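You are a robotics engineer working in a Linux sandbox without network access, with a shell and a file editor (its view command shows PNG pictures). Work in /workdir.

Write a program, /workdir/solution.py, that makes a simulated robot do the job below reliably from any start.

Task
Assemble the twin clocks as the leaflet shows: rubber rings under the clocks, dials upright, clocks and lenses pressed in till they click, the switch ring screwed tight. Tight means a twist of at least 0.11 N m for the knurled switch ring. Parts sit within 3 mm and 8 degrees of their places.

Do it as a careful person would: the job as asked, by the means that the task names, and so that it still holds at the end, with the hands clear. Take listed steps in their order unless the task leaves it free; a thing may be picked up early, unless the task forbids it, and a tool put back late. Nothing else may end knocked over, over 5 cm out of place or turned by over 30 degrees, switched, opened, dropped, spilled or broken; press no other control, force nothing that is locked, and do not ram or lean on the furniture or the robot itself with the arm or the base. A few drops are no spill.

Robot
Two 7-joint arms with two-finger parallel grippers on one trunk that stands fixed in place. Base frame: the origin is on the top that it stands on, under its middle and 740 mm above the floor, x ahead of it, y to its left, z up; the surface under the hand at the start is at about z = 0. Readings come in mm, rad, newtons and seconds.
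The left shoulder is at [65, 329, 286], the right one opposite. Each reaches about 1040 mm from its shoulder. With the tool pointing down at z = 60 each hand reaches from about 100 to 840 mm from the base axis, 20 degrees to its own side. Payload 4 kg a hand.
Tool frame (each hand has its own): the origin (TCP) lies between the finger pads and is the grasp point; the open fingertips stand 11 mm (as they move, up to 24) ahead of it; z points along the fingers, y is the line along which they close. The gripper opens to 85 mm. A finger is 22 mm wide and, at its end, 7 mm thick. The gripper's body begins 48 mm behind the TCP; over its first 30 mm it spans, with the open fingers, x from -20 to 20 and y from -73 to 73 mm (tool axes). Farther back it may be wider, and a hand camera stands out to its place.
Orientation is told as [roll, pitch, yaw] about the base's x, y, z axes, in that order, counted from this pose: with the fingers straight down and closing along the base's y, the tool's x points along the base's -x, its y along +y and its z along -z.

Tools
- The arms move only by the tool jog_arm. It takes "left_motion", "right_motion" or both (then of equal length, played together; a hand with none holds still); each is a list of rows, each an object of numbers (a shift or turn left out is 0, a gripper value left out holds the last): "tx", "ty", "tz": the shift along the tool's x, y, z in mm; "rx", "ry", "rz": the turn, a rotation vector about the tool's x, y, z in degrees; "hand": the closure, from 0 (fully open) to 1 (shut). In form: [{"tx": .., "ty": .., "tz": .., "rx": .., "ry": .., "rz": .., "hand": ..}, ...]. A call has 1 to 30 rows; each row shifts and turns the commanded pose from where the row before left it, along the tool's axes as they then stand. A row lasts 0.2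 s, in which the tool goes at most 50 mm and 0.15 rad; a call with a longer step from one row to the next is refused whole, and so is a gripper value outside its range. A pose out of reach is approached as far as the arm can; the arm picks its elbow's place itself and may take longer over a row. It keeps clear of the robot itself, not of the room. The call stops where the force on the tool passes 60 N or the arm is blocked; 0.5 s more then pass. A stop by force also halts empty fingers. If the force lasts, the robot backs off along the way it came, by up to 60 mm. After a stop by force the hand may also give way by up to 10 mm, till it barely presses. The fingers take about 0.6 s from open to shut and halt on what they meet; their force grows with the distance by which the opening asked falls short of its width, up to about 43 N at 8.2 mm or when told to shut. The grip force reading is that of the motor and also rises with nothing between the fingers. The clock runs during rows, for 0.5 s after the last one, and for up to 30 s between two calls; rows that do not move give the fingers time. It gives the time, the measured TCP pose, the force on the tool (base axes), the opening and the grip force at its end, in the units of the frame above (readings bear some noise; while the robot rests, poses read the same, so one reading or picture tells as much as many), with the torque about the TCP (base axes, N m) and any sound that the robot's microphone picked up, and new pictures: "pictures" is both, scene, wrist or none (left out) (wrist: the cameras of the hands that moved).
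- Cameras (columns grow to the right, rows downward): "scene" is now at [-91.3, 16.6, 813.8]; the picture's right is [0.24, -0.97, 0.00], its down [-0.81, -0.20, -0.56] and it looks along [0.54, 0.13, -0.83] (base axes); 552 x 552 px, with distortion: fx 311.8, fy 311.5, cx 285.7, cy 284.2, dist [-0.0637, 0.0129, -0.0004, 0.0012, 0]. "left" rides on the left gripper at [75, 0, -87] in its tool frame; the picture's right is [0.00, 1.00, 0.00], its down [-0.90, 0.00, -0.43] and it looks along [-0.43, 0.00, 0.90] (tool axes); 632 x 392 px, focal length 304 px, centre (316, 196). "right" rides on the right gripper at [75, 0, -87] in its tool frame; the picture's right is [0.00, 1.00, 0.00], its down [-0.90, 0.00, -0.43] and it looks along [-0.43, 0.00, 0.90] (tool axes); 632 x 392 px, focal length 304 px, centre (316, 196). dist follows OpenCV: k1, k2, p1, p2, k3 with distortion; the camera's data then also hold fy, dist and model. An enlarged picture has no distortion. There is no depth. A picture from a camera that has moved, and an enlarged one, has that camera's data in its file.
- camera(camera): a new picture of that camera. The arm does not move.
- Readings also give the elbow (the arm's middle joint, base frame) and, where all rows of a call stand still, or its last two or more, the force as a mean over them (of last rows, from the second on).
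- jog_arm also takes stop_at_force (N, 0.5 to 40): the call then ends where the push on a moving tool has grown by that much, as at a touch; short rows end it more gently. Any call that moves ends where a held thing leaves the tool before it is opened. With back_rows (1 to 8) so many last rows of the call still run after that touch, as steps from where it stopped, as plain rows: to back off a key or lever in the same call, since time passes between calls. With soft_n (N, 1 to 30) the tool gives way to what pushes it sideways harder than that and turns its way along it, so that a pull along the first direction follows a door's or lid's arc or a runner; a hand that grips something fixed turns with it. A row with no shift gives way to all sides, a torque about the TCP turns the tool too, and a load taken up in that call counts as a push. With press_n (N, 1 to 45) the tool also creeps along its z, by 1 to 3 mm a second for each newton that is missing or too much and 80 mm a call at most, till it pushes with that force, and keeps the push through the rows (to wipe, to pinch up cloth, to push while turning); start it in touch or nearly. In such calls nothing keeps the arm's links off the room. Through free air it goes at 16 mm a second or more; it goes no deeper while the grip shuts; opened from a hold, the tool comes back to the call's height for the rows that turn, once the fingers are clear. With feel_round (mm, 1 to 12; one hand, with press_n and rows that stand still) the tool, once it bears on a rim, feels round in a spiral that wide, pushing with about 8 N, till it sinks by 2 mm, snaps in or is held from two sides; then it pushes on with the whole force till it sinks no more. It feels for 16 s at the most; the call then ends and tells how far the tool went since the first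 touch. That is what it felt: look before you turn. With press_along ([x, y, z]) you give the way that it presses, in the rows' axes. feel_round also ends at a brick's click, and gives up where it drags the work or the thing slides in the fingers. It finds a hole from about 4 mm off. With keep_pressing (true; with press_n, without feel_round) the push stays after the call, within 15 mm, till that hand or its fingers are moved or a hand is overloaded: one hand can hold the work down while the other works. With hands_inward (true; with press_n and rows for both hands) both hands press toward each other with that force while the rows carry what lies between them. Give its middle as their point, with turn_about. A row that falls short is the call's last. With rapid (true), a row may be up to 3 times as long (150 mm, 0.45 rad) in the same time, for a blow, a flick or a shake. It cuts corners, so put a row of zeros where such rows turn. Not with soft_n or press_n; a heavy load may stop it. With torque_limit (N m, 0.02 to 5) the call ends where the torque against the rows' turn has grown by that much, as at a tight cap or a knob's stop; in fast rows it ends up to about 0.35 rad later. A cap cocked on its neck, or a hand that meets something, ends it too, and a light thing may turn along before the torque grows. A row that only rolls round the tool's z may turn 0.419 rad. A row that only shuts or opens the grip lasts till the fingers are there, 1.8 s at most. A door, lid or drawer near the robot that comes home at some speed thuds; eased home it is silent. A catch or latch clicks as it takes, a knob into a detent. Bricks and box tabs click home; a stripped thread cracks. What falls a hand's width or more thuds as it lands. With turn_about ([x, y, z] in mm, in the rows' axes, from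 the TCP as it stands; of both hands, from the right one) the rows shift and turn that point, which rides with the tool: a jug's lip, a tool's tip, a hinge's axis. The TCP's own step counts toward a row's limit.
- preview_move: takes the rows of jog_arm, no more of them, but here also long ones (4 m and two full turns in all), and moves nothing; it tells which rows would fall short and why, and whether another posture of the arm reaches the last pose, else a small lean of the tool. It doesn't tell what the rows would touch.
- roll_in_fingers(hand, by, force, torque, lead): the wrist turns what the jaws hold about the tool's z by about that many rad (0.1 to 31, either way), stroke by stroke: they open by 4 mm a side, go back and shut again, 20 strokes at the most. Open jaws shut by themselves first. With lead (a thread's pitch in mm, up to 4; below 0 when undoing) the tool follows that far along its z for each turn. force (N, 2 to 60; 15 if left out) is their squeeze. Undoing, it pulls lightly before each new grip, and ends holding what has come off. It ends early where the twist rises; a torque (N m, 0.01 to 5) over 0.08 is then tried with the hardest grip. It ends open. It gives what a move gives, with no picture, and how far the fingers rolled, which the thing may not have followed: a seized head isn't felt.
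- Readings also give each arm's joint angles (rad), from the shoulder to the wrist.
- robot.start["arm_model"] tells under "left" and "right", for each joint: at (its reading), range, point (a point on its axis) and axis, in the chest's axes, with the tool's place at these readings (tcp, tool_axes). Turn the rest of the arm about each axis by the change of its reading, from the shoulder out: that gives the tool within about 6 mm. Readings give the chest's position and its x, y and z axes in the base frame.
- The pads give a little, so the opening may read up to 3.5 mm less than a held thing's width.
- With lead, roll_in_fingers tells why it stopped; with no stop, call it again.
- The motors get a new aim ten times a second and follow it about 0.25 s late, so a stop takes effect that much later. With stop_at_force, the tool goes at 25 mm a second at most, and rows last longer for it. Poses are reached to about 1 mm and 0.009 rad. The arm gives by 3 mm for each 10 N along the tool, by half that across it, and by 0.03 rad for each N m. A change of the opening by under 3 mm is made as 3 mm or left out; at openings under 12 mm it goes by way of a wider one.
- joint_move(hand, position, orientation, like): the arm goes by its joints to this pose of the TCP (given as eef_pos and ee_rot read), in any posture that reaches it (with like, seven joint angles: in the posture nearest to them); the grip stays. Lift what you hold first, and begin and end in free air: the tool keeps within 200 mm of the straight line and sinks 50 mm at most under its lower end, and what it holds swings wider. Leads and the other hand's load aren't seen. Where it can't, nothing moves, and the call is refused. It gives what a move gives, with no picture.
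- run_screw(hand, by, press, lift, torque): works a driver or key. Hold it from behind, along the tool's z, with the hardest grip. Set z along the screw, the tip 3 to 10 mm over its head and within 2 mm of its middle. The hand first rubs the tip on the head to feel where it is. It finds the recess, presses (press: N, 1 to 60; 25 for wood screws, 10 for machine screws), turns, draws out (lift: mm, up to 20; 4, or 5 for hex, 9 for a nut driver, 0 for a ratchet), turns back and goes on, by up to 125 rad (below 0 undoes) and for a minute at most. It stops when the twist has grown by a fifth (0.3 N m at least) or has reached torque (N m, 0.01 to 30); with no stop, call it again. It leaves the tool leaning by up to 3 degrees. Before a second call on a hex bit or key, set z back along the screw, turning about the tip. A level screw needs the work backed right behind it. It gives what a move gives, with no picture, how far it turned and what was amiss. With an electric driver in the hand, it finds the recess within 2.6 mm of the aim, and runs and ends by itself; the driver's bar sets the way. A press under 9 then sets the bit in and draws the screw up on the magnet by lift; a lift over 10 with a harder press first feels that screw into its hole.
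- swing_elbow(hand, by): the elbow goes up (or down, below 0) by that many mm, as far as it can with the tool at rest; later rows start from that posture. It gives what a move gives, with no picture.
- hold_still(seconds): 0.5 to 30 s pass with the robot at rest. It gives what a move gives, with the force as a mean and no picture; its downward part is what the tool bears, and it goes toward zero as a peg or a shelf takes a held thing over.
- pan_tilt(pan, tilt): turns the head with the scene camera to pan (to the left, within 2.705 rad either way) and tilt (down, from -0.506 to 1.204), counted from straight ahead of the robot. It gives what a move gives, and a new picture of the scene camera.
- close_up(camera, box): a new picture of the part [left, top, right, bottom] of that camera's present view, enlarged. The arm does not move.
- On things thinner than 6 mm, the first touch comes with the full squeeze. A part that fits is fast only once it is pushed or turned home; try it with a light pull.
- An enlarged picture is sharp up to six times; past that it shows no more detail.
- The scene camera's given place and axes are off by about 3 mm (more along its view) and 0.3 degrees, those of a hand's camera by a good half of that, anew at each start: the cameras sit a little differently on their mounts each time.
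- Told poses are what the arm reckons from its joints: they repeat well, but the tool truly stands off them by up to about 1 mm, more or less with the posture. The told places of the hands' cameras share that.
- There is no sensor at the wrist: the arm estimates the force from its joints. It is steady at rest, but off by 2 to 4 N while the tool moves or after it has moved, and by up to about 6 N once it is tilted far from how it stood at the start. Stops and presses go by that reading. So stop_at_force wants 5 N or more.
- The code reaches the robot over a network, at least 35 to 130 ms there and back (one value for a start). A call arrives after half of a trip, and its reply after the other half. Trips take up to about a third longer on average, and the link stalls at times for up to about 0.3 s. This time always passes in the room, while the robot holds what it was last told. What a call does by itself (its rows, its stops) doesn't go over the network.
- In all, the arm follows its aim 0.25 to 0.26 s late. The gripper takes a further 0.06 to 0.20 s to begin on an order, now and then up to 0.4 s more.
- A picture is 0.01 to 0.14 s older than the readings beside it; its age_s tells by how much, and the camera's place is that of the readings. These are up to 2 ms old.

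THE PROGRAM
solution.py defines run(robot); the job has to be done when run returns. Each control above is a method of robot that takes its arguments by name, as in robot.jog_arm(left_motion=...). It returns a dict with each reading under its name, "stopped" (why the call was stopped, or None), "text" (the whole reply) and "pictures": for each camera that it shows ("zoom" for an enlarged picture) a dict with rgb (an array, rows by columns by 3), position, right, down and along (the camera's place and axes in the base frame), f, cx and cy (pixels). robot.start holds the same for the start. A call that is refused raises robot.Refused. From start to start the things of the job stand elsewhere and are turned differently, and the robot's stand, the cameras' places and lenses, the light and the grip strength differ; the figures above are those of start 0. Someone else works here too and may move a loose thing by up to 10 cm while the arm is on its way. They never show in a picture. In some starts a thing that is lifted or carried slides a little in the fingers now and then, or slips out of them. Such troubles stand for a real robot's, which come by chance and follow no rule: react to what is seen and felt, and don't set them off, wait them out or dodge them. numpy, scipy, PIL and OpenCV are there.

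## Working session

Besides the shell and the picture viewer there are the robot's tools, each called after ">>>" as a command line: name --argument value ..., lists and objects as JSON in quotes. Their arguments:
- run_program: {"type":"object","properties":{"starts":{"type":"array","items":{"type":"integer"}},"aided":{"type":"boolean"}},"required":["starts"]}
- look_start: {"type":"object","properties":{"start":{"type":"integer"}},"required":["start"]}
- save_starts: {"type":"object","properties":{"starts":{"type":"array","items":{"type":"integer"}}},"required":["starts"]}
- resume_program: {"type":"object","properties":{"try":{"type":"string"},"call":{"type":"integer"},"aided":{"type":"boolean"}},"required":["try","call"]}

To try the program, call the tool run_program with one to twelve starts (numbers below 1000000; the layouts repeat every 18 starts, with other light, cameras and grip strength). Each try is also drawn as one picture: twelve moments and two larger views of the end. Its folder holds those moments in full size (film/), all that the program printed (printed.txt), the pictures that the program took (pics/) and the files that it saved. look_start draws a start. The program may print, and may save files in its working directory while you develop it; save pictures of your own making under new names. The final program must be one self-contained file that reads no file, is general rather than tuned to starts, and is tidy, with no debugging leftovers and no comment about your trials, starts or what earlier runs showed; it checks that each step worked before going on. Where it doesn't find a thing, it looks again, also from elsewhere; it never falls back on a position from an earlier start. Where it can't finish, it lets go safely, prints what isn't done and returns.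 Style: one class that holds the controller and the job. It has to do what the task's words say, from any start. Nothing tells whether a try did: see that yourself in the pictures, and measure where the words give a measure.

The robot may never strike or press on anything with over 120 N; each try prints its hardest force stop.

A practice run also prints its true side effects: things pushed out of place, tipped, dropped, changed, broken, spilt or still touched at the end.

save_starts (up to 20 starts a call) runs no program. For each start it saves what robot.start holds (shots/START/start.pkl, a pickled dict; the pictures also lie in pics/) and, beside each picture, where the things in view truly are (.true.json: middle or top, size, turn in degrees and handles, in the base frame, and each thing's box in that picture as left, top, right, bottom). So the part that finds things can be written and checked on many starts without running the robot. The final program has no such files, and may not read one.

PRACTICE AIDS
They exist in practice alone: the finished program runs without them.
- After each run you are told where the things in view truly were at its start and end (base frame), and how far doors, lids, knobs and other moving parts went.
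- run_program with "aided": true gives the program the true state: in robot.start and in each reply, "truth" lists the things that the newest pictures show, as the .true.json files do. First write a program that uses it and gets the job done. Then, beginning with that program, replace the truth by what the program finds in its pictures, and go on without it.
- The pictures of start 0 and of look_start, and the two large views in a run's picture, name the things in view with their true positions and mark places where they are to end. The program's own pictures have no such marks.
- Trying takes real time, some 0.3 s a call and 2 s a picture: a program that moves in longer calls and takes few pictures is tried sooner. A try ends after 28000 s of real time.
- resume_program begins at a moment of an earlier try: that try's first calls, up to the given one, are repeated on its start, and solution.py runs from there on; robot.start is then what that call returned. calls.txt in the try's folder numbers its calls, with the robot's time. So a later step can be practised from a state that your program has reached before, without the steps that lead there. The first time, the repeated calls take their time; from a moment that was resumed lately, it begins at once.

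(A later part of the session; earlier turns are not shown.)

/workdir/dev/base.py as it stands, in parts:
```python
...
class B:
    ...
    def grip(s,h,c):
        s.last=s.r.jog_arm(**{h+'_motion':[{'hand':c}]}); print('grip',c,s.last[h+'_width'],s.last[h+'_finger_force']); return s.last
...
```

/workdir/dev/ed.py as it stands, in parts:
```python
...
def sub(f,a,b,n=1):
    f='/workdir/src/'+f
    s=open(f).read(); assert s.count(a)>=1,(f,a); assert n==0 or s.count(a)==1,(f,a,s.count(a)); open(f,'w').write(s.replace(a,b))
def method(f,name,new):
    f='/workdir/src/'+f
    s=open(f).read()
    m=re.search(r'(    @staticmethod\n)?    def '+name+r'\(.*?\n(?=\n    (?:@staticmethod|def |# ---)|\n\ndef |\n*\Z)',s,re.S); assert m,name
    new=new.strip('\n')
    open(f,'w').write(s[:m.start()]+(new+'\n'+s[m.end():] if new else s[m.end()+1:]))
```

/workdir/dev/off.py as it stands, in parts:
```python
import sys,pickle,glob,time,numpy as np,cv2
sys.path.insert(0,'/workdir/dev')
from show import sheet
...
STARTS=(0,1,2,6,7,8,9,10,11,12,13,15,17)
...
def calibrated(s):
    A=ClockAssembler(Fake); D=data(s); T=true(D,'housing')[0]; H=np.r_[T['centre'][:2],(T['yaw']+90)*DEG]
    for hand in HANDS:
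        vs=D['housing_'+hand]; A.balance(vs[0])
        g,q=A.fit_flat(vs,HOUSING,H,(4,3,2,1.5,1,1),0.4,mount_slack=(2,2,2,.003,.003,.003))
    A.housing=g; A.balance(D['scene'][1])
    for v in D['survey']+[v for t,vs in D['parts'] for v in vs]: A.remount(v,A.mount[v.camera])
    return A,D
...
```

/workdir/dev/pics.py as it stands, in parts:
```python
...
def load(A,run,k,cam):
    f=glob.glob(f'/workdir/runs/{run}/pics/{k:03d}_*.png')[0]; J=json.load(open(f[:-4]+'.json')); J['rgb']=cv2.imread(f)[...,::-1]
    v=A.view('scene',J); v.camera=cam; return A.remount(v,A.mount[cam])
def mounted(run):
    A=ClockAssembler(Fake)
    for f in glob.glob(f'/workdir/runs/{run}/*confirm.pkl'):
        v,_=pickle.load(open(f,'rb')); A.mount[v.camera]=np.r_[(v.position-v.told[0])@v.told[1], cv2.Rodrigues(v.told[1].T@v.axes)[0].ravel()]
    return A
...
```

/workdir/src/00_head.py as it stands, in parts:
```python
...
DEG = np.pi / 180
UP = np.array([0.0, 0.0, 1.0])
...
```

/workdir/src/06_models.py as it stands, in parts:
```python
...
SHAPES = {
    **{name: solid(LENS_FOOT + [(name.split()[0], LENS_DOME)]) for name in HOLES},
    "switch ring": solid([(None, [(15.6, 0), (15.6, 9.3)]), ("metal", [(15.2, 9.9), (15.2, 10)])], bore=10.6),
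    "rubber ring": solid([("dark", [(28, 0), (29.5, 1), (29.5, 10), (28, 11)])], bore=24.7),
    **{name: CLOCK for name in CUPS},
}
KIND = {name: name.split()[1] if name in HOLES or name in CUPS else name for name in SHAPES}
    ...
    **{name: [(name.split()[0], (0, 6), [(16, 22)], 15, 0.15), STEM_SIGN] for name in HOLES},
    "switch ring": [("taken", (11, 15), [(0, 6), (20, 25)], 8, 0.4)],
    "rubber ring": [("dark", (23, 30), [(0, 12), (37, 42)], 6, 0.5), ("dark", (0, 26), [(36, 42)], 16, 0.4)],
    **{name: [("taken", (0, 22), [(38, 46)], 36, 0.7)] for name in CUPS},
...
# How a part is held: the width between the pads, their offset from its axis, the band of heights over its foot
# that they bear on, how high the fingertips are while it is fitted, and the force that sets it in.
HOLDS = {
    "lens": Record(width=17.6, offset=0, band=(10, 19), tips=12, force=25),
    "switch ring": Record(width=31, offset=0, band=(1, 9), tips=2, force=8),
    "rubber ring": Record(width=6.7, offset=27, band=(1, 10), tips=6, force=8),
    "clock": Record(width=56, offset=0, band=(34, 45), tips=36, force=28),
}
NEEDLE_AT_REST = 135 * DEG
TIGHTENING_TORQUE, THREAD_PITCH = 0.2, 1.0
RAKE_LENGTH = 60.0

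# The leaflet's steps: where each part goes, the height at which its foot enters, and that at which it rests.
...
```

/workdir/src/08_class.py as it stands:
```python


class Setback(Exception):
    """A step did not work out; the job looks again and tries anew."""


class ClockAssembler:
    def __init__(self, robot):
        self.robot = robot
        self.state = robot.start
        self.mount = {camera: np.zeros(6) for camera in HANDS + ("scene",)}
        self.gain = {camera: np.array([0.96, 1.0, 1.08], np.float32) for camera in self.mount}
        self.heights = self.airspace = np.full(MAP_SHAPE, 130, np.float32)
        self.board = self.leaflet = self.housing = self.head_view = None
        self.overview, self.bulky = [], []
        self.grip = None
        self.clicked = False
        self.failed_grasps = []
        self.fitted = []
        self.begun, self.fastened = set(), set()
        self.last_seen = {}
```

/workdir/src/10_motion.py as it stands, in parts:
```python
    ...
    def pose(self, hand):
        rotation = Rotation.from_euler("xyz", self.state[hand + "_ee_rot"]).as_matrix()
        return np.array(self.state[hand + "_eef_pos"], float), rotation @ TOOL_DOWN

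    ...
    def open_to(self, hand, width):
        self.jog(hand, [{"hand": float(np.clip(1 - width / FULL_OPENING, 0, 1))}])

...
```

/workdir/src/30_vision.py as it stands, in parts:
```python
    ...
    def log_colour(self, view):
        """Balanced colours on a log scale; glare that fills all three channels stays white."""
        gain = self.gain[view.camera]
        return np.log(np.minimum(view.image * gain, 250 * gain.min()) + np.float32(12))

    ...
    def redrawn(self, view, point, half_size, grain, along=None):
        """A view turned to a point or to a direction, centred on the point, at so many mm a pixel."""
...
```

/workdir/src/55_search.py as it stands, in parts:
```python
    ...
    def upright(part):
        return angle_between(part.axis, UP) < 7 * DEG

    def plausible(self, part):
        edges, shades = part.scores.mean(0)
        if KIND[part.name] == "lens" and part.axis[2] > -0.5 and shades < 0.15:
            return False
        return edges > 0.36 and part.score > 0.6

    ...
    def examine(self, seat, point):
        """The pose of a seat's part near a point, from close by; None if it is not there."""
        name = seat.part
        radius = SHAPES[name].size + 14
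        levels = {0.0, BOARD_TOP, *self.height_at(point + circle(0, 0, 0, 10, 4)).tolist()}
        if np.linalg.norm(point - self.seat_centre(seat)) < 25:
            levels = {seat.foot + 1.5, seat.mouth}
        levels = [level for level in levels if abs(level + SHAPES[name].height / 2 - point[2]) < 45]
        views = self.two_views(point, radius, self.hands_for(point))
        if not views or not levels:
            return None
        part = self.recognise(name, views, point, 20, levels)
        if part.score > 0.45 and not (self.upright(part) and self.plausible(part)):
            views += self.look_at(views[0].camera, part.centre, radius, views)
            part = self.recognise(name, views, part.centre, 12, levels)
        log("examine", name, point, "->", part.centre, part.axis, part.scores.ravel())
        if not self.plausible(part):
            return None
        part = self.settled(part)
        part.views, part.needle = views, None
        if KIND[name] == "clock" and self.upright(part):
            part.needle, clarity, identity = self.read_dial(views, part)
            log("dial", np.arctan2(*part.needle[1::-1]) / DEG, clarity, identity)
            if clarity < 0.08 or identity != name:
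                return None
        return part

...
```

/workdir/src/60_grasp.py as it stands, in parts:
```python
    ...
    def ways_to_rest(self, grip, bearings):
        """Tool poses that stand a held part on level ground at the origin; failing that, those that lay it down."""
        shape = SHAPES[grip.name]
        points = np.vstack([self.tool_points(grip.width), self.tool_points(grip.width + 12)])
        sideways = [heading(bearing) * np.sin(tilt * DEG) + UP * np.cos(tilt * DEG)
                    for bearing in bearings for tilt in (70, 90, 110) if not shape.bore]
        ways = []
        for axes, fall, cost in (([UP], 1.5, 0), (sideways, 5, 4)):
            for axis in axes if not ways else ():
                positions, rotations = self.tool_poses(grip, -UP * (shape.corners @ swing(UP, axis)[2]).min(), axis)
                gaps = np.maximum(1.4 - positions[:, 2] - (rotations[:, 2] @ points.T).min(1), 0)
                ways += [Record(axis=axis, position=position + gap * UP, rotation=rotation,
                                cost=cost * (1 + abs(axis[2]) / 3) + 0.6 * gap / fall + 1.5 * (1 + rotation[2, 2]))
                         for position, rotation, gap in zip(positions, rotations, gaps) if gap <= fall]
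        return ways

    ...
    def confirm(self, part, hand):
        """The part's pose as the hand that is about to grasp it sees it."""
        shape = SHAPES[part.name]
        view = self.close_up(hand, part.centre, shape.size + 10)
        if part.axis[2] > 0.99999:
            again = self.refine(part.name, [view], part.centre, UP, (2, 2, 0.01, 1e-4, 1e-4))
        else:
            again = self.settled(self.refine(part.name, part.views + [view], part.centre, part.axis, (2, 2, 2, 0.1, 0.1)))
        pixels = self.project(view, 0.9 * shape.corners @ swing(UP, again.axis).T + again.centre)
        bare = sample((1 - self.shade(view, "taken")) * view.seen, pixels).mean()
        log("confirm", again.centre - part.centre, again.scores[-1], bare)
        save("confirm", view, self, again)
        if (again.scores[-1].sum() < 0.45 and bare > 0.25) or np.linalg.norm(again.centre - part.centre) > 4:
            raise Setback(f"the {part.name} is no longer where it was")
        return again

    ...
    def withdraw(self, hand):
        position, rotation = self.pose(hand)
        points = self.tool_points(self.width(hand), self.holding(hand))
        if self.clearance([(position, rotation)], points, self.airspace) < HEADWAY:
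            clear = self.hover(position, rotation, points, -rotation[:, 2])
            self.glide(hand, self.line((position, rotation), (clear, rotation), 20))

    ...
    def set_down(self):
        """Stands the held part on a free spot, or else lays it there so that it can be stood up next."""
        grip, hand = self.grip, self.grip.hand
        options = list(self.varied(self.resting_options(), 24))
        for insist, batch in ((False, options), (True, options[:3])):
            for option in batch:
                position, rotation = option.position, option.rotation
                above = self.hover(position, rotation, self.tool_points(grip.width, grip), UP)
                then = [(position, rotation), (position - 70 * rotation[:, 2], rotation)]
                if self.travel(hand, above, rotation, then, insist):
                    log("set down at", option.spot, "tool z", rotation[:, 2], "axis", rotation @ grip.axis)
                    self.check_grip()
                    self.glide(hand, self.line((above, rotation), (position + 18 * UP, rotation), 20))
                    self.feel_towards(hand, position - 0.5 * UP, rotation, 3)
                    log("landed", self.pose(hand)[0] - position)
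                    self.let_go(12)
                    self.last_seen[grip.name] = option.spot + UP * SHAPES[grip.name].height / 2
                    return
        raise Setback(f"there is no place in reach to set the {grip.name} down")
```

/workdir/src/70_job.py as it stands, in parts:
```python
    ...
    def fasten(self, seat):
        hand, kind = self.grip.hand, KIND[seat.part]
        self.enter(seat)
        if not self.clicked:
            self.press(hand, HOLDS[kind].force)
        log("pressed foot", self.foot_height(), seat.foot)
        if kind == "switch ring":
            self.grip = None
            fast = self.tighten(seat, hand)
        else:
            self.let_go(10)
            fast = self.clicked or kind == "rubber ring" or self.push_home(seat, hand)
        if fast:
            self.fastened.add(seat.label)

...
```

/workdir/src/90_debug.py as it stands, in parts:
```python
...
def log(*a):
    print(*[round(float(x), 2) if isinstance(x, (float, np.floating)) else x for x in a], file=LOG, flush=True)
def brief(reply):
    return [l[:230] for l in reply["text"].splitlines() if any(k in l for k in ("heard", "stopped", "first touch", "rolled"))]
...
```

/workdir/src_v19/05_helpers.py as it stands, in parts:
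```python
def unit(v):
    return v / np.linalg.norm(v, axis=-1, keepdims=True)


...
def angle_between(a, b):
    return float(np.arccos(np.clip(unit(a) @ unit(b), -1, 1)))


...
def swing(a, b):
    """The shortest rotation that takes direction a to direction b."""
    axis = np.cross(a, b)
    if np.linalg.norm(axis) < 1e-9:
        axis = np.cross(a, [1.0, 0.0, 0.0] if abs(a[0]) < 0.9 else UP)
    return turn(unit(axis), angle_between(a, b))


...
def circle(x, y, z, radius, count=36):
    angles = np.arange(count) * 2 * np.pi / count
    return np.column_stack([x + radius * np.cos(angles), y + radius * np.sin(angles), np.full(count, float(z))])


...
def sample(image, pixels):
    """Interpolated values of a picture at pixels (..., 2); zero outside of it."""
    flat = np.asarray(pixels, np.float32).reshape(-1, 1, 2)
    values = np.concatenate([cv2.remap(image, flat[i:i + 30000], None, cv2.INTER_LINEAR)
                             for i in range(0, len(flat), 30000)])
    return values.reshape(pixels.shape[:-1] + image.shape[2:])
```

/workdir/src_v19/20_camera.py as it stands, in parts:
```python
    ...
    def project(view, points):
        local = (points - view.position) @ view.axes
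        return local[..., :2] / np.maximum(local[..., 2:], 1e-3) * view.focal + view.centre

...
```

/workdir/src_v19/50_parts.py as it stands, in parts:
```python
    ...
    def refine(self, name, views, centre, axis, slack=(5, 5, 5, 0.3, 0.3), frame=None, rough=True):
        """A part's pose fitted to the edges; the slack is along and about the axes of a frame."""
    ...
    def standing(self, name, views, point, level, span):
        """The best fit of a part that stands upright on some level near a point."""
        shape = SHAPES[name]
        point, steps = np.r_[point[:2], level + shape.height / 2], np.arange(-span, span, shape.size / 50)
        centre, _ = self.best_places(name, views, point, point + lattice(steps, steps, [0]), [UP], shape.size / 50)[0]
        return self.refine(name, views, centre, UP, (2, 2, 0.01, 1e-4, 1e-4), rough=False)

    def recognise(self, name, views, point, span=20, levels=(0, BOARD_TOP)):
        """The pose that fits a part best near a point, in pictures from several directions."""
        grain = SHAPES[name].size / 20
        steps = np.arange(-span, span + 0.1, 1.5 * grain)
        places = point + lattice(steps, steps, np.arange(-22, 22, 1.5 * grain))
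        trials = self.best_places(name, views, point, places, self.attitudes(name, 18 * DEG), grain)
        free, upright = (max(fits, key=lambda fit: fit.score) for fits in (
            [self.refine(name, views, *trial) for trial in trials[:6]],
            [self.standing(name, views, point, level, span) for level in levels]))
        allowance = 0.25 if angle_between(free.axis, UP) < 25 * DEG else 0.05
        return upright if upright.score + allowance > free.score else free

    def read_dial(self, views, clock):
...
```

```bash
cd /workdir && python - <<'E'
import sys; sys.path.insert(0,'/workdir/dev')
from ed import *
sub('50_parts.py','''        allowance = 0.25 if angle_between(free.axis, UP) < 25 * DEG else 0.05
        return upright if upright.score + allowance > free.score else free
''','''        allowance = 0.25 if angle_between(free.axis, UP) < (14 if SHAPES[name].bore else 25) * DEG else 0.05
        return upright if upright.score + allowance > free.score and self.plausible(upright) else free

    def ring_topside(self, views, ring):
        """The direction of the switch ring's top; its underside is the face with a chamfer round the bore."""
        spokes = circle(0, 0, 0, 1, 48) @ swing(UP, ring.axis).T
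        radii = np.arange(9.6, 13.3, 0.1)
        vote = ring.axis @ self.ring_top
        for view in views:
            facing = ring.axis @ unit(view.position - ring.centre)
            face = ring.centre + np.sign(facing) * ring.axis * SHAPES[ring.name].height / 2
            view = self.redrawn(view, face, 18, 0.12)
            colour = sample(self.log_colour(view), self.project(view, face + radii[:, None, None] * spokes))
            contrast = np.linalg.norm(colour[4:] - colour[:-4], axis=2)
            floor = np.maximum(0.3 * contrast.max(0), 0.08)
            edges = contrast[1:-1] >= np.maximum(np.maximum(contrast[2:], contrast[:-2]), floor)
            first = (radii[3:-3, None] * edges).max(0).reshape(2, -1)
            plainness = np.clip(2.5 * (BETWEEN_BORE_AND_CHAMFER - first.mean(0)), -1, 1) * first.all(0)
            vote += facing * abs(facing) * plainness.mean()
            log("   face", facing, plainness.mean())
        return ring.axis * np.copysign(1, vote)
''')
sub('06_models.py','''TIGHTENING_TORQUE, THREAD_PITCH = 0.2, 1.0
''','''TIGHTENING_TORQUE, THREAD_PITCH = 0.2, 1.0
BETWEEN_BORE_AND_CHAMFER = 11.2
''')
sub('08_class.py','''        self.last_seen = {}
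''','''        self.last_seen = {}
        self.ring_top = 0.3 * UP
''')
sub('55_search.py','''        part.views, part.needle = views, None
''','''        part.views, part.needle = views, None
        if name == "switch ring":
            part.axis = self.ring_topside(views, part)
''')
sub('06_models.py','''# that they bear on, how high the fingertips are while it is fitted, and the force that sets it in.''',
'''# that they bear on, how high the fingertips are while it is fitted, the force that sets it in, and the tilts
# at which it may be laid down on the way to standing it up.''')
sub('06_models.py','tips=12, force=25)','tips=12, force=25, lying=(70, 90, 110))')
sub('06_models.py','tips=2, force=8)','tips=2, force=8, lying=(80, 90))')
sub('06_models.py','tips=6, force=8)','tips=6, force=8, lying=())')
sub('06_models.py','tips=36, force=28)','tips=36, force=28, lying=(70, 90, 110))')
sub('06_models.py','''8, 0.4)],
    "rubber''','''8, 0.4), ("taken", (0, 9), [(22, 27)], 14, 0.5)],
    "rubber''')
sub('60_grasp.py','for tilt in (70, 90, 110) if not shape.bore]','for tilt in HOLDS[KIND[grip.name]].lying]')
sub('60_grasp.py','''        if part.axis[2] > 0.99999:
            again = self.refine(part.name, [view], part.centre, UP, (2, 2, 0.01, 1e-4, 1e-4))''','''        if abs(part.axis[2]) > 0.99999:
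            again = self.refine(part.name, [view], part.centre, part.axis, (2, 2, 0.01, 1e-4, 1e-4))''')
sub('60_grasp.py','''                    self.last_seen[grip.name] = option.spot + UP * SHAPES[grip.name].height / 2
''','''                    self.last_seen[grip.name] = position + rotation @ grip.centre
                    if grip.name == "switch ring":
                        self.ring_top = 0.3 * rotation @ grip.axis
''')
method('70_job.py','tighten','''
    def tighten(self, hand):
        """Screws the switch ring down; tells whether the twist rose to the torque.

        A ring that only spins is that much likelier to lie upside down."""
        for _ in range(3):
            self.state = self.robot.roll_in_fingers(hand=hand, by=10, force=30, lead=THREAD_PITCH,
                                                    torque=TIGHTENING_TORQUE)
            log("roll", self.pose(hand)[0], brief(self.state))
            if self.state["stopped"]:
                break
        tight = "rose to the torque" in self.state["text"]
        if not tight:
            self.ring_top = self.ring_top - UP
        self.open_to(hand, 44)
        self.withdraw(hand)
        return tight
''')
sub('70_job.py','self.tighten(seat, hand)','self.tighten(hand)',0)
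open('/workdir/src/90_debug.py','a').write('''
PRESET, LAST = 3, 4
if PRESET or LAST:
    _init = ClockAssembler.__init__
    def _i(self, robot):
        _init(self, robot)
        self.fitted = SEATS[:PRESET]
    ClockAssembler.__init__ = _i
    SEATS = SEATS[:LAST or 8]
''')
E
cat > dev/t3.py <<'E'
from pics import *
import off
def L(*a): print('%.2f'%a[2],end=' ')
off.log=L
A=mounted('024_start3'); name='switch ring'
for ks,pt,lv in (((197,200,204),(266,-30,23),18),((220,223,226),(238,-40,23),18),((256,259,277),(252,150,91),86),((306,309,326),(252,150,91),86)):
    vs=[load(A,'024_start3',k,'right') for k in ks]
    f=A.standing(name,vs,np.array(pt,float),lv,8); print(ks,A.ring_topside(vs,f))
vs=[load(A,'024_start3',k,'right') for k in (340,343,346)]
f=A.recognise(name,vs,np.array([251.3,150.5,91.]),20,[87.5,95]); print(f.centre,f.axis,A.ring_topside(vs,f))
for k in ('021','024'):
    v,w=pickle.load(open(f'/workdir/runs/024_start3/{k}_inhand.pkl','rb')); print(A.ring_topside([v],w))
for s in STARTS:
    A,D=calibrated(s)
    for t,vs in D['parts']:
        if 'switch' in t['name']:
            f=A.standing(name,vs[:2],np.array(t['centre']),18,8); print(s,A.ring_topside(vs,f)[2],end=' | ')
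E
cd dev && python t3.py; grep -n "" ../runs/024_start3/calls.txt | sed -n 200,214p; grep -n "" ../runs/024_start3/calls.txt | sed -n 318,332p
```

```text
1.00 1.00 0.85 (197, 200, 204) [0. 0. 1.]
-0.80 -0.92 -0.66 (220, 223, 226) [-0. -0. -1.]
-0.86 -0.84 -0.62 (256, 259, 277) [-0.  0. -1.]
-0.71 -0.74 -0.53 (306, 309, 326) [ 0. -0. -1.]
-0.32 -0.07 -0.16 [248.56 146.3   96.39] [-0.17 -0.36  0.92] [ 0.17  0.36 -0.92]
-1.00 [ 0. -0. -1.]
-0.38 [-0.   -0.01  1.  ]
1.00 1.00 0 0.9999999999999992 | 0.76 0.79 1 0.9999999999999964 | 0.70 1.00 2 0.9999999999999999 | 1.00 1.00 6 0.9999999999999984 | 1.00 1.00 7 0.9999999999999988 | 0.46 0.99 8 0.9999999999999986 | 1.00 0.58 9 0.9999999999999981 | 1.00 1.00 10 0.9999999999999999 | 0.54 1.00 11 0.9999999999999968 | 1.00 0.62 12 0.9999999999999987 | 0.93 1.00 13 0.9999999999999966 | 0.85 0.96 15 0.9999999999999983 | 1.00 1.00 17 0.999999999999999 | 200:200 255.3 s jog_arm
201:201 256.7 s jog_arm
202:202 256.7 s preview_move
203:203 258.3 s jog_arm
204:204 258.4 s close_up
205:205 258.5 s close_up
206:206 260.2 s jog_arm
207:207 261.8 s jog_arm
208:208 264.3 s jog_arm
209:209 301.8 s roll_in_fingers
210:210 359.2 s roll_in_fingers
211:211 407.2 s roll_in_fingers
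212:212 455.2 s roll_in_fingers
213:213 456.4 s jog_arm
214:214 457.6 s jog_arm
318:318 1132.1 s jog_arm
319:319 1132.2 s camera
320:320 1132.2 s preview_move
321:321 1135.2 s jog_arm
322:322 1135.3 s camera
323:323 1135.3 s preview_move
324:324 1139.3 s jog_arm
325:325 1140.2 s preview_move
326:326 1141.3 s jog_arm
327:327 1141.3 s close_up
328:328 1141.4 s preview_move
329:329 1143.5 s jog_arm
330:330 1143.6 s close_up
331:331 1148.4 s preview_move
332:332 1150.7 s jog_arm
```

```bash
cd /workdir && wc -l src/*.py && cat build.sh && cat src/90_debug.py
```

```text
    43 src/00_head.py
    71 src/05_helpers.py
   119 src/06_models.py
    23 src/08_class.py
   261 src/10_motion.py
   106 src/20_camera.py
   130 src/30_vision.py
    43 src/40_bench.py
    99 src/42_setup.py
    56 src/45_survey.py
   149 src/50_parts.py
   118 src/55_search.py
   376 src/60_grasp.py
   275 src/70_job.py
    63 src/90_debug.py
  1932 total
cat /workdir/src/*.py > /workdir/solution.py && python -c "import ast;ast.parse(open(\"/workdir/solution.py\").read())"


ROUNDS = 12
np.set_printoptions(precision=2, suppress=True, linewidth=200)
COUNT = [0]
LOG = open('log.txt', 'w')
def log(*a):
    print(*[round(float(x), 2) if isinstance(x, (float, np.floating)) else x for x in a], file=LOG, flush=True)
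def brief(reply):
    return [l[:230] for l in reply["text"].splitlines() if any(k in l for k in ("heard", "stopped", "first touch", "rolled"))]
def save(tag, view, A, what):
    import pickle
    COUNT[0] += 1
    pickle.dump((view, what), open("%03d_%s.pkl" % (COUNT[0], tag), "wb"))
NAMES = {'green lamp lens': 'green lens', 'orange lamp lens': 'orange lens', 'blue lamp lens': 'blue lens', 'rubber mounting ring': 'rubber ring',
         'knurled switch ring': 'switch ring', 'black speedometer': 'black clock', 'white rev counter': 'white clock'}
def _enlarged(self, camera, box):
    reply = self.robot.close_up(camera=camera, box=[int(round(edge)) for edge in box])
    self.truth = reply.get("truth") or []
    return self.view(camera, reply["pictures"]["zoom"])
ClockAssembler.enlarged = _enlarged
def truly(A, name, centre, rotation):
    for t in A.truth:
        if NAMES.get(t["name"]) == name and np.linalg.norm(t["centre"] - centre) < 40:
            log("   TRUE", (t["centre"] - centre) @ rotation, "tilt", t["tilt"], "yaw", t["yaw"])
_shortfall = ClockAssembler.shortfall
def _logged(self, hand, path):
    text = _shortfall(self, hand, path)
    if text:
        log("   objection", hand, path[-1][0].round(), path[-1][1][:, 2], path[-1][1][:, 0], " ".join(text.split())[:260])
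    return text
ClockAssembler.shortfall = _logged
_routes = ClockAssembler.routes
def _r(self, hand, goal):
    n = 0
    for path in _routes(self, hand, goal):
        n += 1
        yield path
    if not n:
        log("   no route", hand, goal[0], goal[1][:, 2], goal[1][:, 0], "from", self.pose(hand)[0])
ClockAssembler.routes = _r

def trace(e):
    import traceback
    return traceback.format_exc() if isinstance(e, (ValueError, cv2.error)) else ""
JL = open('joints.txt', 'w')
_jog = ClockAssembler.jog
def _j(self, hand, rows, **o):
    r = _jog(self, hand, rows, **o)
    p, R = self.pose(hand)
    if "heard" in r["text"]: log("      HEARD", hand, len(rows), list(o), p, brief(r), r.get("heard"))
    print(round(r["clock"], 1), hand[0], len(rows), p.round(), R[:, 2], round(np.arctan2(-R[1, 0], -R[0, 0]) / DEG), np.array(r[hand + "_joint angles"]), np.array(r[hand + "_elbow"]).round(), file=JL, flush=True)
    return r
ClockAssembler.jog = _j

PRESET, LAST = 3, 4
if PRESET or LAST:
    _init = ClockAssembler.__init__
    def _i(self, robot):
        _init(self, robot)
        self.fitted = SEATS[:PRESET]
    ClockAssembler.__init__ = _i
    SEATS = SEATS[:LAST or 8]
```

```bash
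cd /workdir && cat src/00_head.py src/05_helpers.py src/06_models.py src/08_class.py
```

```text
"""Assembles the twin clocks: lamp lenses, switch ring, rubber rings, clocks.

Lengths are in mm and angles in radians. A pose is a position with a rotation
matrix; a part's pose is the middle of its foot with the direction of its axis.
"""
import itertools
from types import SimpleNamespace as Record

import cv2
import numpy as np
from scipy.spatial.transform import Rotation

DEG = np.pi / 180
UP = np.array([0.0, 0.0, 1.0])
HANDS = ("left", "right")
SIDE = {"left": 1, "right": -1}

# The robot.
TOOL_DOWN = np.diag([-1.0, 1.0, -1.0])
FULL_OPENING = 85.3
TIP_REACH = ([0, 17, 34, 51, 68, 85.3], [24.1, 24.4, 23.2, 20.8, 16.7, 10.9])
PAD_HALF_WIDTH = 11.0
PAD_THICKNESS = 7.0
CAMERA_AT = np.array([75.0, 0.0, -87.0])
CAMERA_PITCH = 25.46 * DEG
CAMERA_AXES = np.array([[0, -np.cos(CAMERA_PITCH), -np.sin(CAMERA_PITCH)],
                        [1, 0, 0],
                        [0, -np.sin(CAMERA_PITCH), np.cos(CAMERA_PITCH)]])
CAMERA_FOCAL, CAMERA_SIZE = 304.0, np.array([632, 392])
UPPER_ARM, FOREARM, WRIST_TO_TCP = 421.0, 314.0, 310.0
SHOULDER = {hand: np.array([62.0, 330.0 * side, 286.0]) for hand, side in SIDE.items()}
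COLUMN_RADIUS = 50.0
PARKING = {hand: np.array([350.0, 560.0 * side, 180.0]) for hand, side in SIDE.items()}
OPEN_LANE = 340.0
SHELF_FRONT, SHELF_UNDERSIDE, WALL_BEHIND_BOARD, WRIST_RADIUS = 440.0, 580.0, 410.0, 60.0

# The map of heights that moves are checked against.
MAP_ORIGIN, MAP_CELL, MAP_SHAPE = np.array([-200.0, -800.0]), 2.0, (550, 800)
BENCH_AREA = np.array([[-40.0, -500.0], [640.0, 660.0]])
CLUTTER_HEIGHT, HEADWAY = 70.0, 10.0
BOARD_TOP = 18.0
WOOD = np.array([180.0, 165.0, 139.0])
LEAFLET_LEAN = 27 * DEG


def unit(v):
    return v / np.linalg.norm(v, axis=-1, keepdims=True)


def turn(axis, angle):
    return Rotation.from_rotvec(np.asarray(axis, float) * angle).as_matrix()


def heading(angle):
    return np.array([np.cos(angle), np.sin(angle), 0.0])


def angle_between(a, b):
    return float(np.arccos(np.clip(unit(a) @ unit(b), -1, 1)))


def wrap(angle):
    return (angle + np.pi) % (2 * np.pi) - np.pi


def swing(a, b):
    """The shortest rotation that takes direction a to direction b."""
    axis = np.cross(a, b)
    if np.linalg.norm(axis) < 1e-9:
        axis = np.cross(a, [1.0, 0.0, 0.0] if abs(a[0]) < 0.9 else UP)
    return turn(unit(axis), angle_between(a, b))


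def tip_reach(width):
    return float(np.interp(width, *TIP_REACH))


def circle(x, y, z, radius, count=36):
    angles = np.arange(count) * 2 * np.pi / count
    return np.column_stack([x + radius * np.cos(angles), y + radius * np.sin(angles), np.full(count, float(z))])


def rectangle(x0, x1, y0, y1, z):
    return np.array([[x0, y0, z], [x1, y0, z], [x1, y1, z], [x0, y1, z]], float)


def along_loops(loops, spacing):
    """Evenly spaced points on closed polygons, with their tangents."""
    points, tangents = [], []
    for loop in loops:
        sides = np.roll(loop, -1, 0) - loop
        lengths = np.linalg.norm(sides, axis=1) + 1e-9
        ends = np.cumsum(lengths)
        marks = np.arange(spacing / 2, ends[-1], spacing)
        side = np.searchsorted(ends, marks)
        tangents.append(sides[side] / lengths[side, None])
        points.append(loop[side] + tangents[-1] * (marks - ends[side] + lengths[side])[:, None])
    return np.vstack(points), np.vstack(tangents)


def lattice(xs, ys, zs):
    return np.stack(np.meshgrid(xs, ys, zs, indexing="ij"), -1).reshape(-1, 3)


def ramp(value, zero, one):
    return np.clip((value - zero) / (one - zero), 0, 1)


def sample(image, pixels):
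    """Interpolated values of a picture at pixels (..., 2); zero outside of it."""
    flat = np.asarray(pixels, np.float32).reshape(-1, 1, 2)
    values = np.concatenate([cv2.remap(image, flat[i:i + 30000], None, cv2.INTER_LINEAR)
                             for i in range(0, len(flat), 30000)])
    return values.reshape(pixels.shape[:-1] + image.shape[2:])


def flat_model(loops, **patches):
    """A thing that stands flat: its edges, and for some shades the points that have and that lack them."""
    return Record(edges=along_loops(loops, 3.0), shades=list(patches), patches=[
        (np.vstack([inside, outside]), np.r_[np.full(len(inside), 0.5 / len(inside)),
                                             np.full(len(outside), -0.5 / len(outside))])
        for inside, outside in patches.values()])


def border(*sides):
    return along_loops([rectangle(*sides)], 6.0)[0]


def on_leaflet(points):
    return points[:, :1] * [np.sin(LEAFLET_LEAN), 0, np.cos(LEAFLET_LEAN)] + points[:, 1:2] * [0, 1, 0]


ROBOT_BLOCKS = [circle(*SHOULDER[hand][:2], 390, COLUMN_RADIUS) for hand in HANDS]
ROBOT_BLOCKS += [circle(-20, 0, 800, 50), rectangle(-20, 72, -32, 32, 90)]

# The housing's x runs from the switch to the cups, the board's and the leaflet's away from the robot.
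HOLES = {"green lens": (-16.0, 36.0), "orange lens": (-16.0, 0.0), "blue lens": (-16.0, -36.0)}
CUPS = {"black clock": (50.0, 50.0), "white clock": (50.0, -50.0)}
SWITCH = (-67.0, 0.0)
BAR_TOP, SWITCH_TOP, CUP_LEDGE, CUP_RIM = 77.3, 95.0, 94.0, 100.0
HOUSING_BODY = np.array([[-93, -24, 66], [-2, -86, 66], [72, -86, 66], [72, 86, 66], [-2, 86, 66], [-93, 24, 66]], float)
HOUSING_BLOCKS = ([rectangle(-93, 90, -92, 92, 26), HOUSING_BODY, rectangle(-39, -4, -54, 54, BAR_TOP),
                   circle(*SWITCH, SWITCH_TOP, 13)] + [circle(*cup, CUP_RIM, 35) for cup in CUPS.values()])
BOARD = flat_model([rectangle(-110, 110, -280, 280, BOARD_TOP)],
                   wood=(border(-102, 102, -272, 272, BOARD_TOP), border(-124, 124, -294, 294, BOARD_TOP)))
LENS_HOLDER = rectangle(-75, -45, 120, 260, 26)
LEAFLET = flat_model([on_leaflet(rectangle(0, 297, -210, 210, 0))],
                     grey=(on_leaflet(border(7, 120, -203, 203, 0)), on_leaflet(border(-10, 120, -220, 220, 0))))


def solid(pieces, bore=0.0, marks=()):
    """A round part from convex pieces along its axis, each a shade and a profile of (radius, height)."""
    profile = np.array([corner for _, corners in pieces for corner in corners], float)
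    shape = Record(bore=bore, profile=profile, radius=profile[:, 0].max(), height=profile[-1, 1], rims=[], skins={})
    shape.size = np.hypot(shape.radius, shape.height / 2)
    middle = UP * shape.height / 2
    spacing = min(shape.radius - bore, shape.height) / 5
    for shade, corners in pieces:
        shape.rims.append(np.vstack([circle(0, 0, z, r) for r, z in corners]) - middle)
        section = np.array([(bore, 0, corners[0][1]), *[(r, 0, z) for r, z in corners], (bore, 0, corners[-1][1])])
        for (r, _, z), (outward, _, upward) in zip(*along_loops([section], spacing)):
            if shade and r > 0.3:
                ring = circle(0, 0, z, r, int(np.ceil(2 * np.pi * r / spacing)))
                normals = np.column_stack([ring[:, :2] / r * upward, np.full(len(ring), -outward)])
                shape.skins.setdefault(shade, []).append(np.hstack([ring - middle, normals * spacing ** 2]))
    shape.skins = {shade: np.vstack(rings) for shade, rings in shape.skins.items()}
    shape.corners = np.vstack(shape.rims)
    marks = [(bore, 0), (bore, shape.height)] if bore else marks
    shape.marks = [circle(0, 0, z, r) - middle for r, z in marks]
    shape.area = np.pi * (shape.radius ** 2 - bore ** 2)
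    return shape


LENS_FOOT = [("dark", [(5.0, 0), (5.6, 1.2), (5.6, 10)]), (None, [(9, 10), (9, 13)])]
LENS_DOME = [(8.5, 13), (8.5, 19.4), (5, 23), (0.1, 24)]
CLOCK = solid([("metal", [(23.5, 0), (23.5, 34)]), ("metal", [(27.7, 34), (27.7, 45.5), (27, 47.9)]),
               ("plain", [(24.9, 47.9), (24.9, 48)])], marks=[(2.7, 48)])
SHAPES = {
    **{name: solid(LENS_FOOT + [(name.split()[0], LENS_DOME)]) for name in HOLES},
    "switch ring": solid([(None, [(15.6, 0), (15.6, 9.3)]), ("metal", [(15.2, 9.9), (15.2, 10)])], bore=10.6),
    "rubber ring": solid([("dark", [(28, 0), (29.5, 1), (29.5, 10), (28, 11)])], bore=24.7),
    **{name: CLOCK for name in CUPS},
}

KIND = {name: name.split()[1] if name in HOLES or name in CUPS else name for name in SHAPES}

# What shows a part from afar: a shade, the band of radii that has it, the bands that are bare,
# how high that is, and the score that is worth a closer look.
STEM_SIGN = ("colourless", (0, 7), [(15, 20)], 12, 0.8)
SIGNS = {
    **{name: [(name.split()[0], (0, 6), [(16, 22)], 15, 0.15), STEM_SIGN] for name in HOLES},
    "switch ring": [("taken", (11, 15), [(0, 6), (20, 25)], 8, 0.4), ("taken", (0, 9), [(22, 27)], 14, 0.5)],
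    "rubber ring": [("dark", (23, 30), [(0, 12), (37, 42)], 6, 0.5), ("dark", (0, 26), [(36, 42)], 16, 0.4)],
    **{name: [("taken", (0, 22), [(38, 46)], 36, 0.7)] for name in CUPS},
}

# How a part is held: the width between the pads, their offset from its axis, the band of heights over its foot
# that they bear on, how high the fingertips are while it is fitted, the force that sets it in, and the tilts
# at which it may be laid down on the way to standing it up.
HOLDS = {
    "lens": Record(width=17.6, offset=0, band=(10, 19), tips=12, force=25, lying=(70, 90, 110)),
    "switch ring": Record(width=31, offset=0, band=(1, 9), tips=2, force=8, lying=(80, 90)),
    "rubber ring": Record(width=6.7, offset=27, band=(1, 10), tips=6, force=8, lying=()),
    "clock": Record(width=56, offset=0, band=(34, 45), tips=36, force=28, lying=(70, 90, 110)),
}
NEEDLE_AT_REST = 135 * DEG
TIGHTENING_TORQUE, THREAD_PITCH = 0.2, 1.0
BETWEEN_BORE_AND_CHAMFER = 11.2
RAKE_LENGTH = 60.0

# The leaflet's steps: where each part goes, the height at which its foot enters, and that at which it rests.
SEATS = (
    [Record(label=name, part=name, at=at, mouth=BAR_TOP, foot=67.0) for name, at in HOLES.items()]
    + [Record(label="switch ring", part="switch ring", at=SWITCH, mouth=SWITCH_TOP, foot=86.0)]
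    + [Record(label="rubber ring under the " + name, part="rubber ring", at=at, mouth=CUP_RIM, foot=CUP_LEDGE + 0.5)
       for name, at in CUPS.items()]
    + [Record(label=name, part=name, at=at, mouth=CUP_LEDGE + 11.5, foot=71.0) for name, at in CUPS.items()])


def housing_model(fitted=()):
    """The housing as it looks from above with some of its seats filled."""
    filled = {seat.at: KIND[seat.part] for seat in fitted}
    rims = {hole: [(BAR_TOP, 6.0)] for hole in HOLES.values()}
    rims.update({cup: [(CUP_RIM, 33.8), (CUP_RIM - 1.4, 30.4), (CUP_LEDGE, 24.7)] for cup in CUPS.values()})
    rims[SWITCH] = [(SWITCH_TOP, 9.1)]
    tops = {"lens": [], "switch ring": [(96, 15.3)], "rubber ring": [(CUP_RIM, 33.8), (102, 29.5)],
            "clock": [(118, 27.4), (119, 24.9)]}
    rims.update({at: tops[kind] for at, kind in filled.items()})
    loops = [circle(*at, z, radius) for at in rims for z, radius in rims[at]]
    return flat_model(
        [rectangle(-39, -4, -54, 54, BAR_TOP)] + loops,
        dim=(lattice(np.arange(-32, -6, 4), np.arange(-50, 51, 4), [BAR_TOP]), border(-53, 8, -66, 66, 66)),
        grey=tuple(along_loops([HOUSING_BODY * scale], 4.0)[0] for scale in ([0.85, 0.85, 1], [1.25, 1.25, 0.7])))


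class Setback(Exception):
    """A step did not work out; the job looks again and tries anew."""


class ClockAssembler:
    def __init__(self, robot):
        self.robot = robot
        self.state = robot.start
        self.mount = {camera: np.zeros(6) for camera in HANDS + ("scene",)}
        self.gain = {camera: np.array([0.96, 1.0, 1.08], np.float32) for camera in self.mount}
        self.heights = self.airspace = np.full(MAP_SHAPE, 130, np.float32)
        self.board = self.leaflet = self.housing = self.head_view = None
        self.overview, self.bulky = [], []
        self.grip = None
        self.clicked = False
        self.failed_grasps = []
        self.fitted = []
        self.begun, self.fastened = set(), set()
        self.last_seen = {}
        self.ring_top = 0.3 * UP
```

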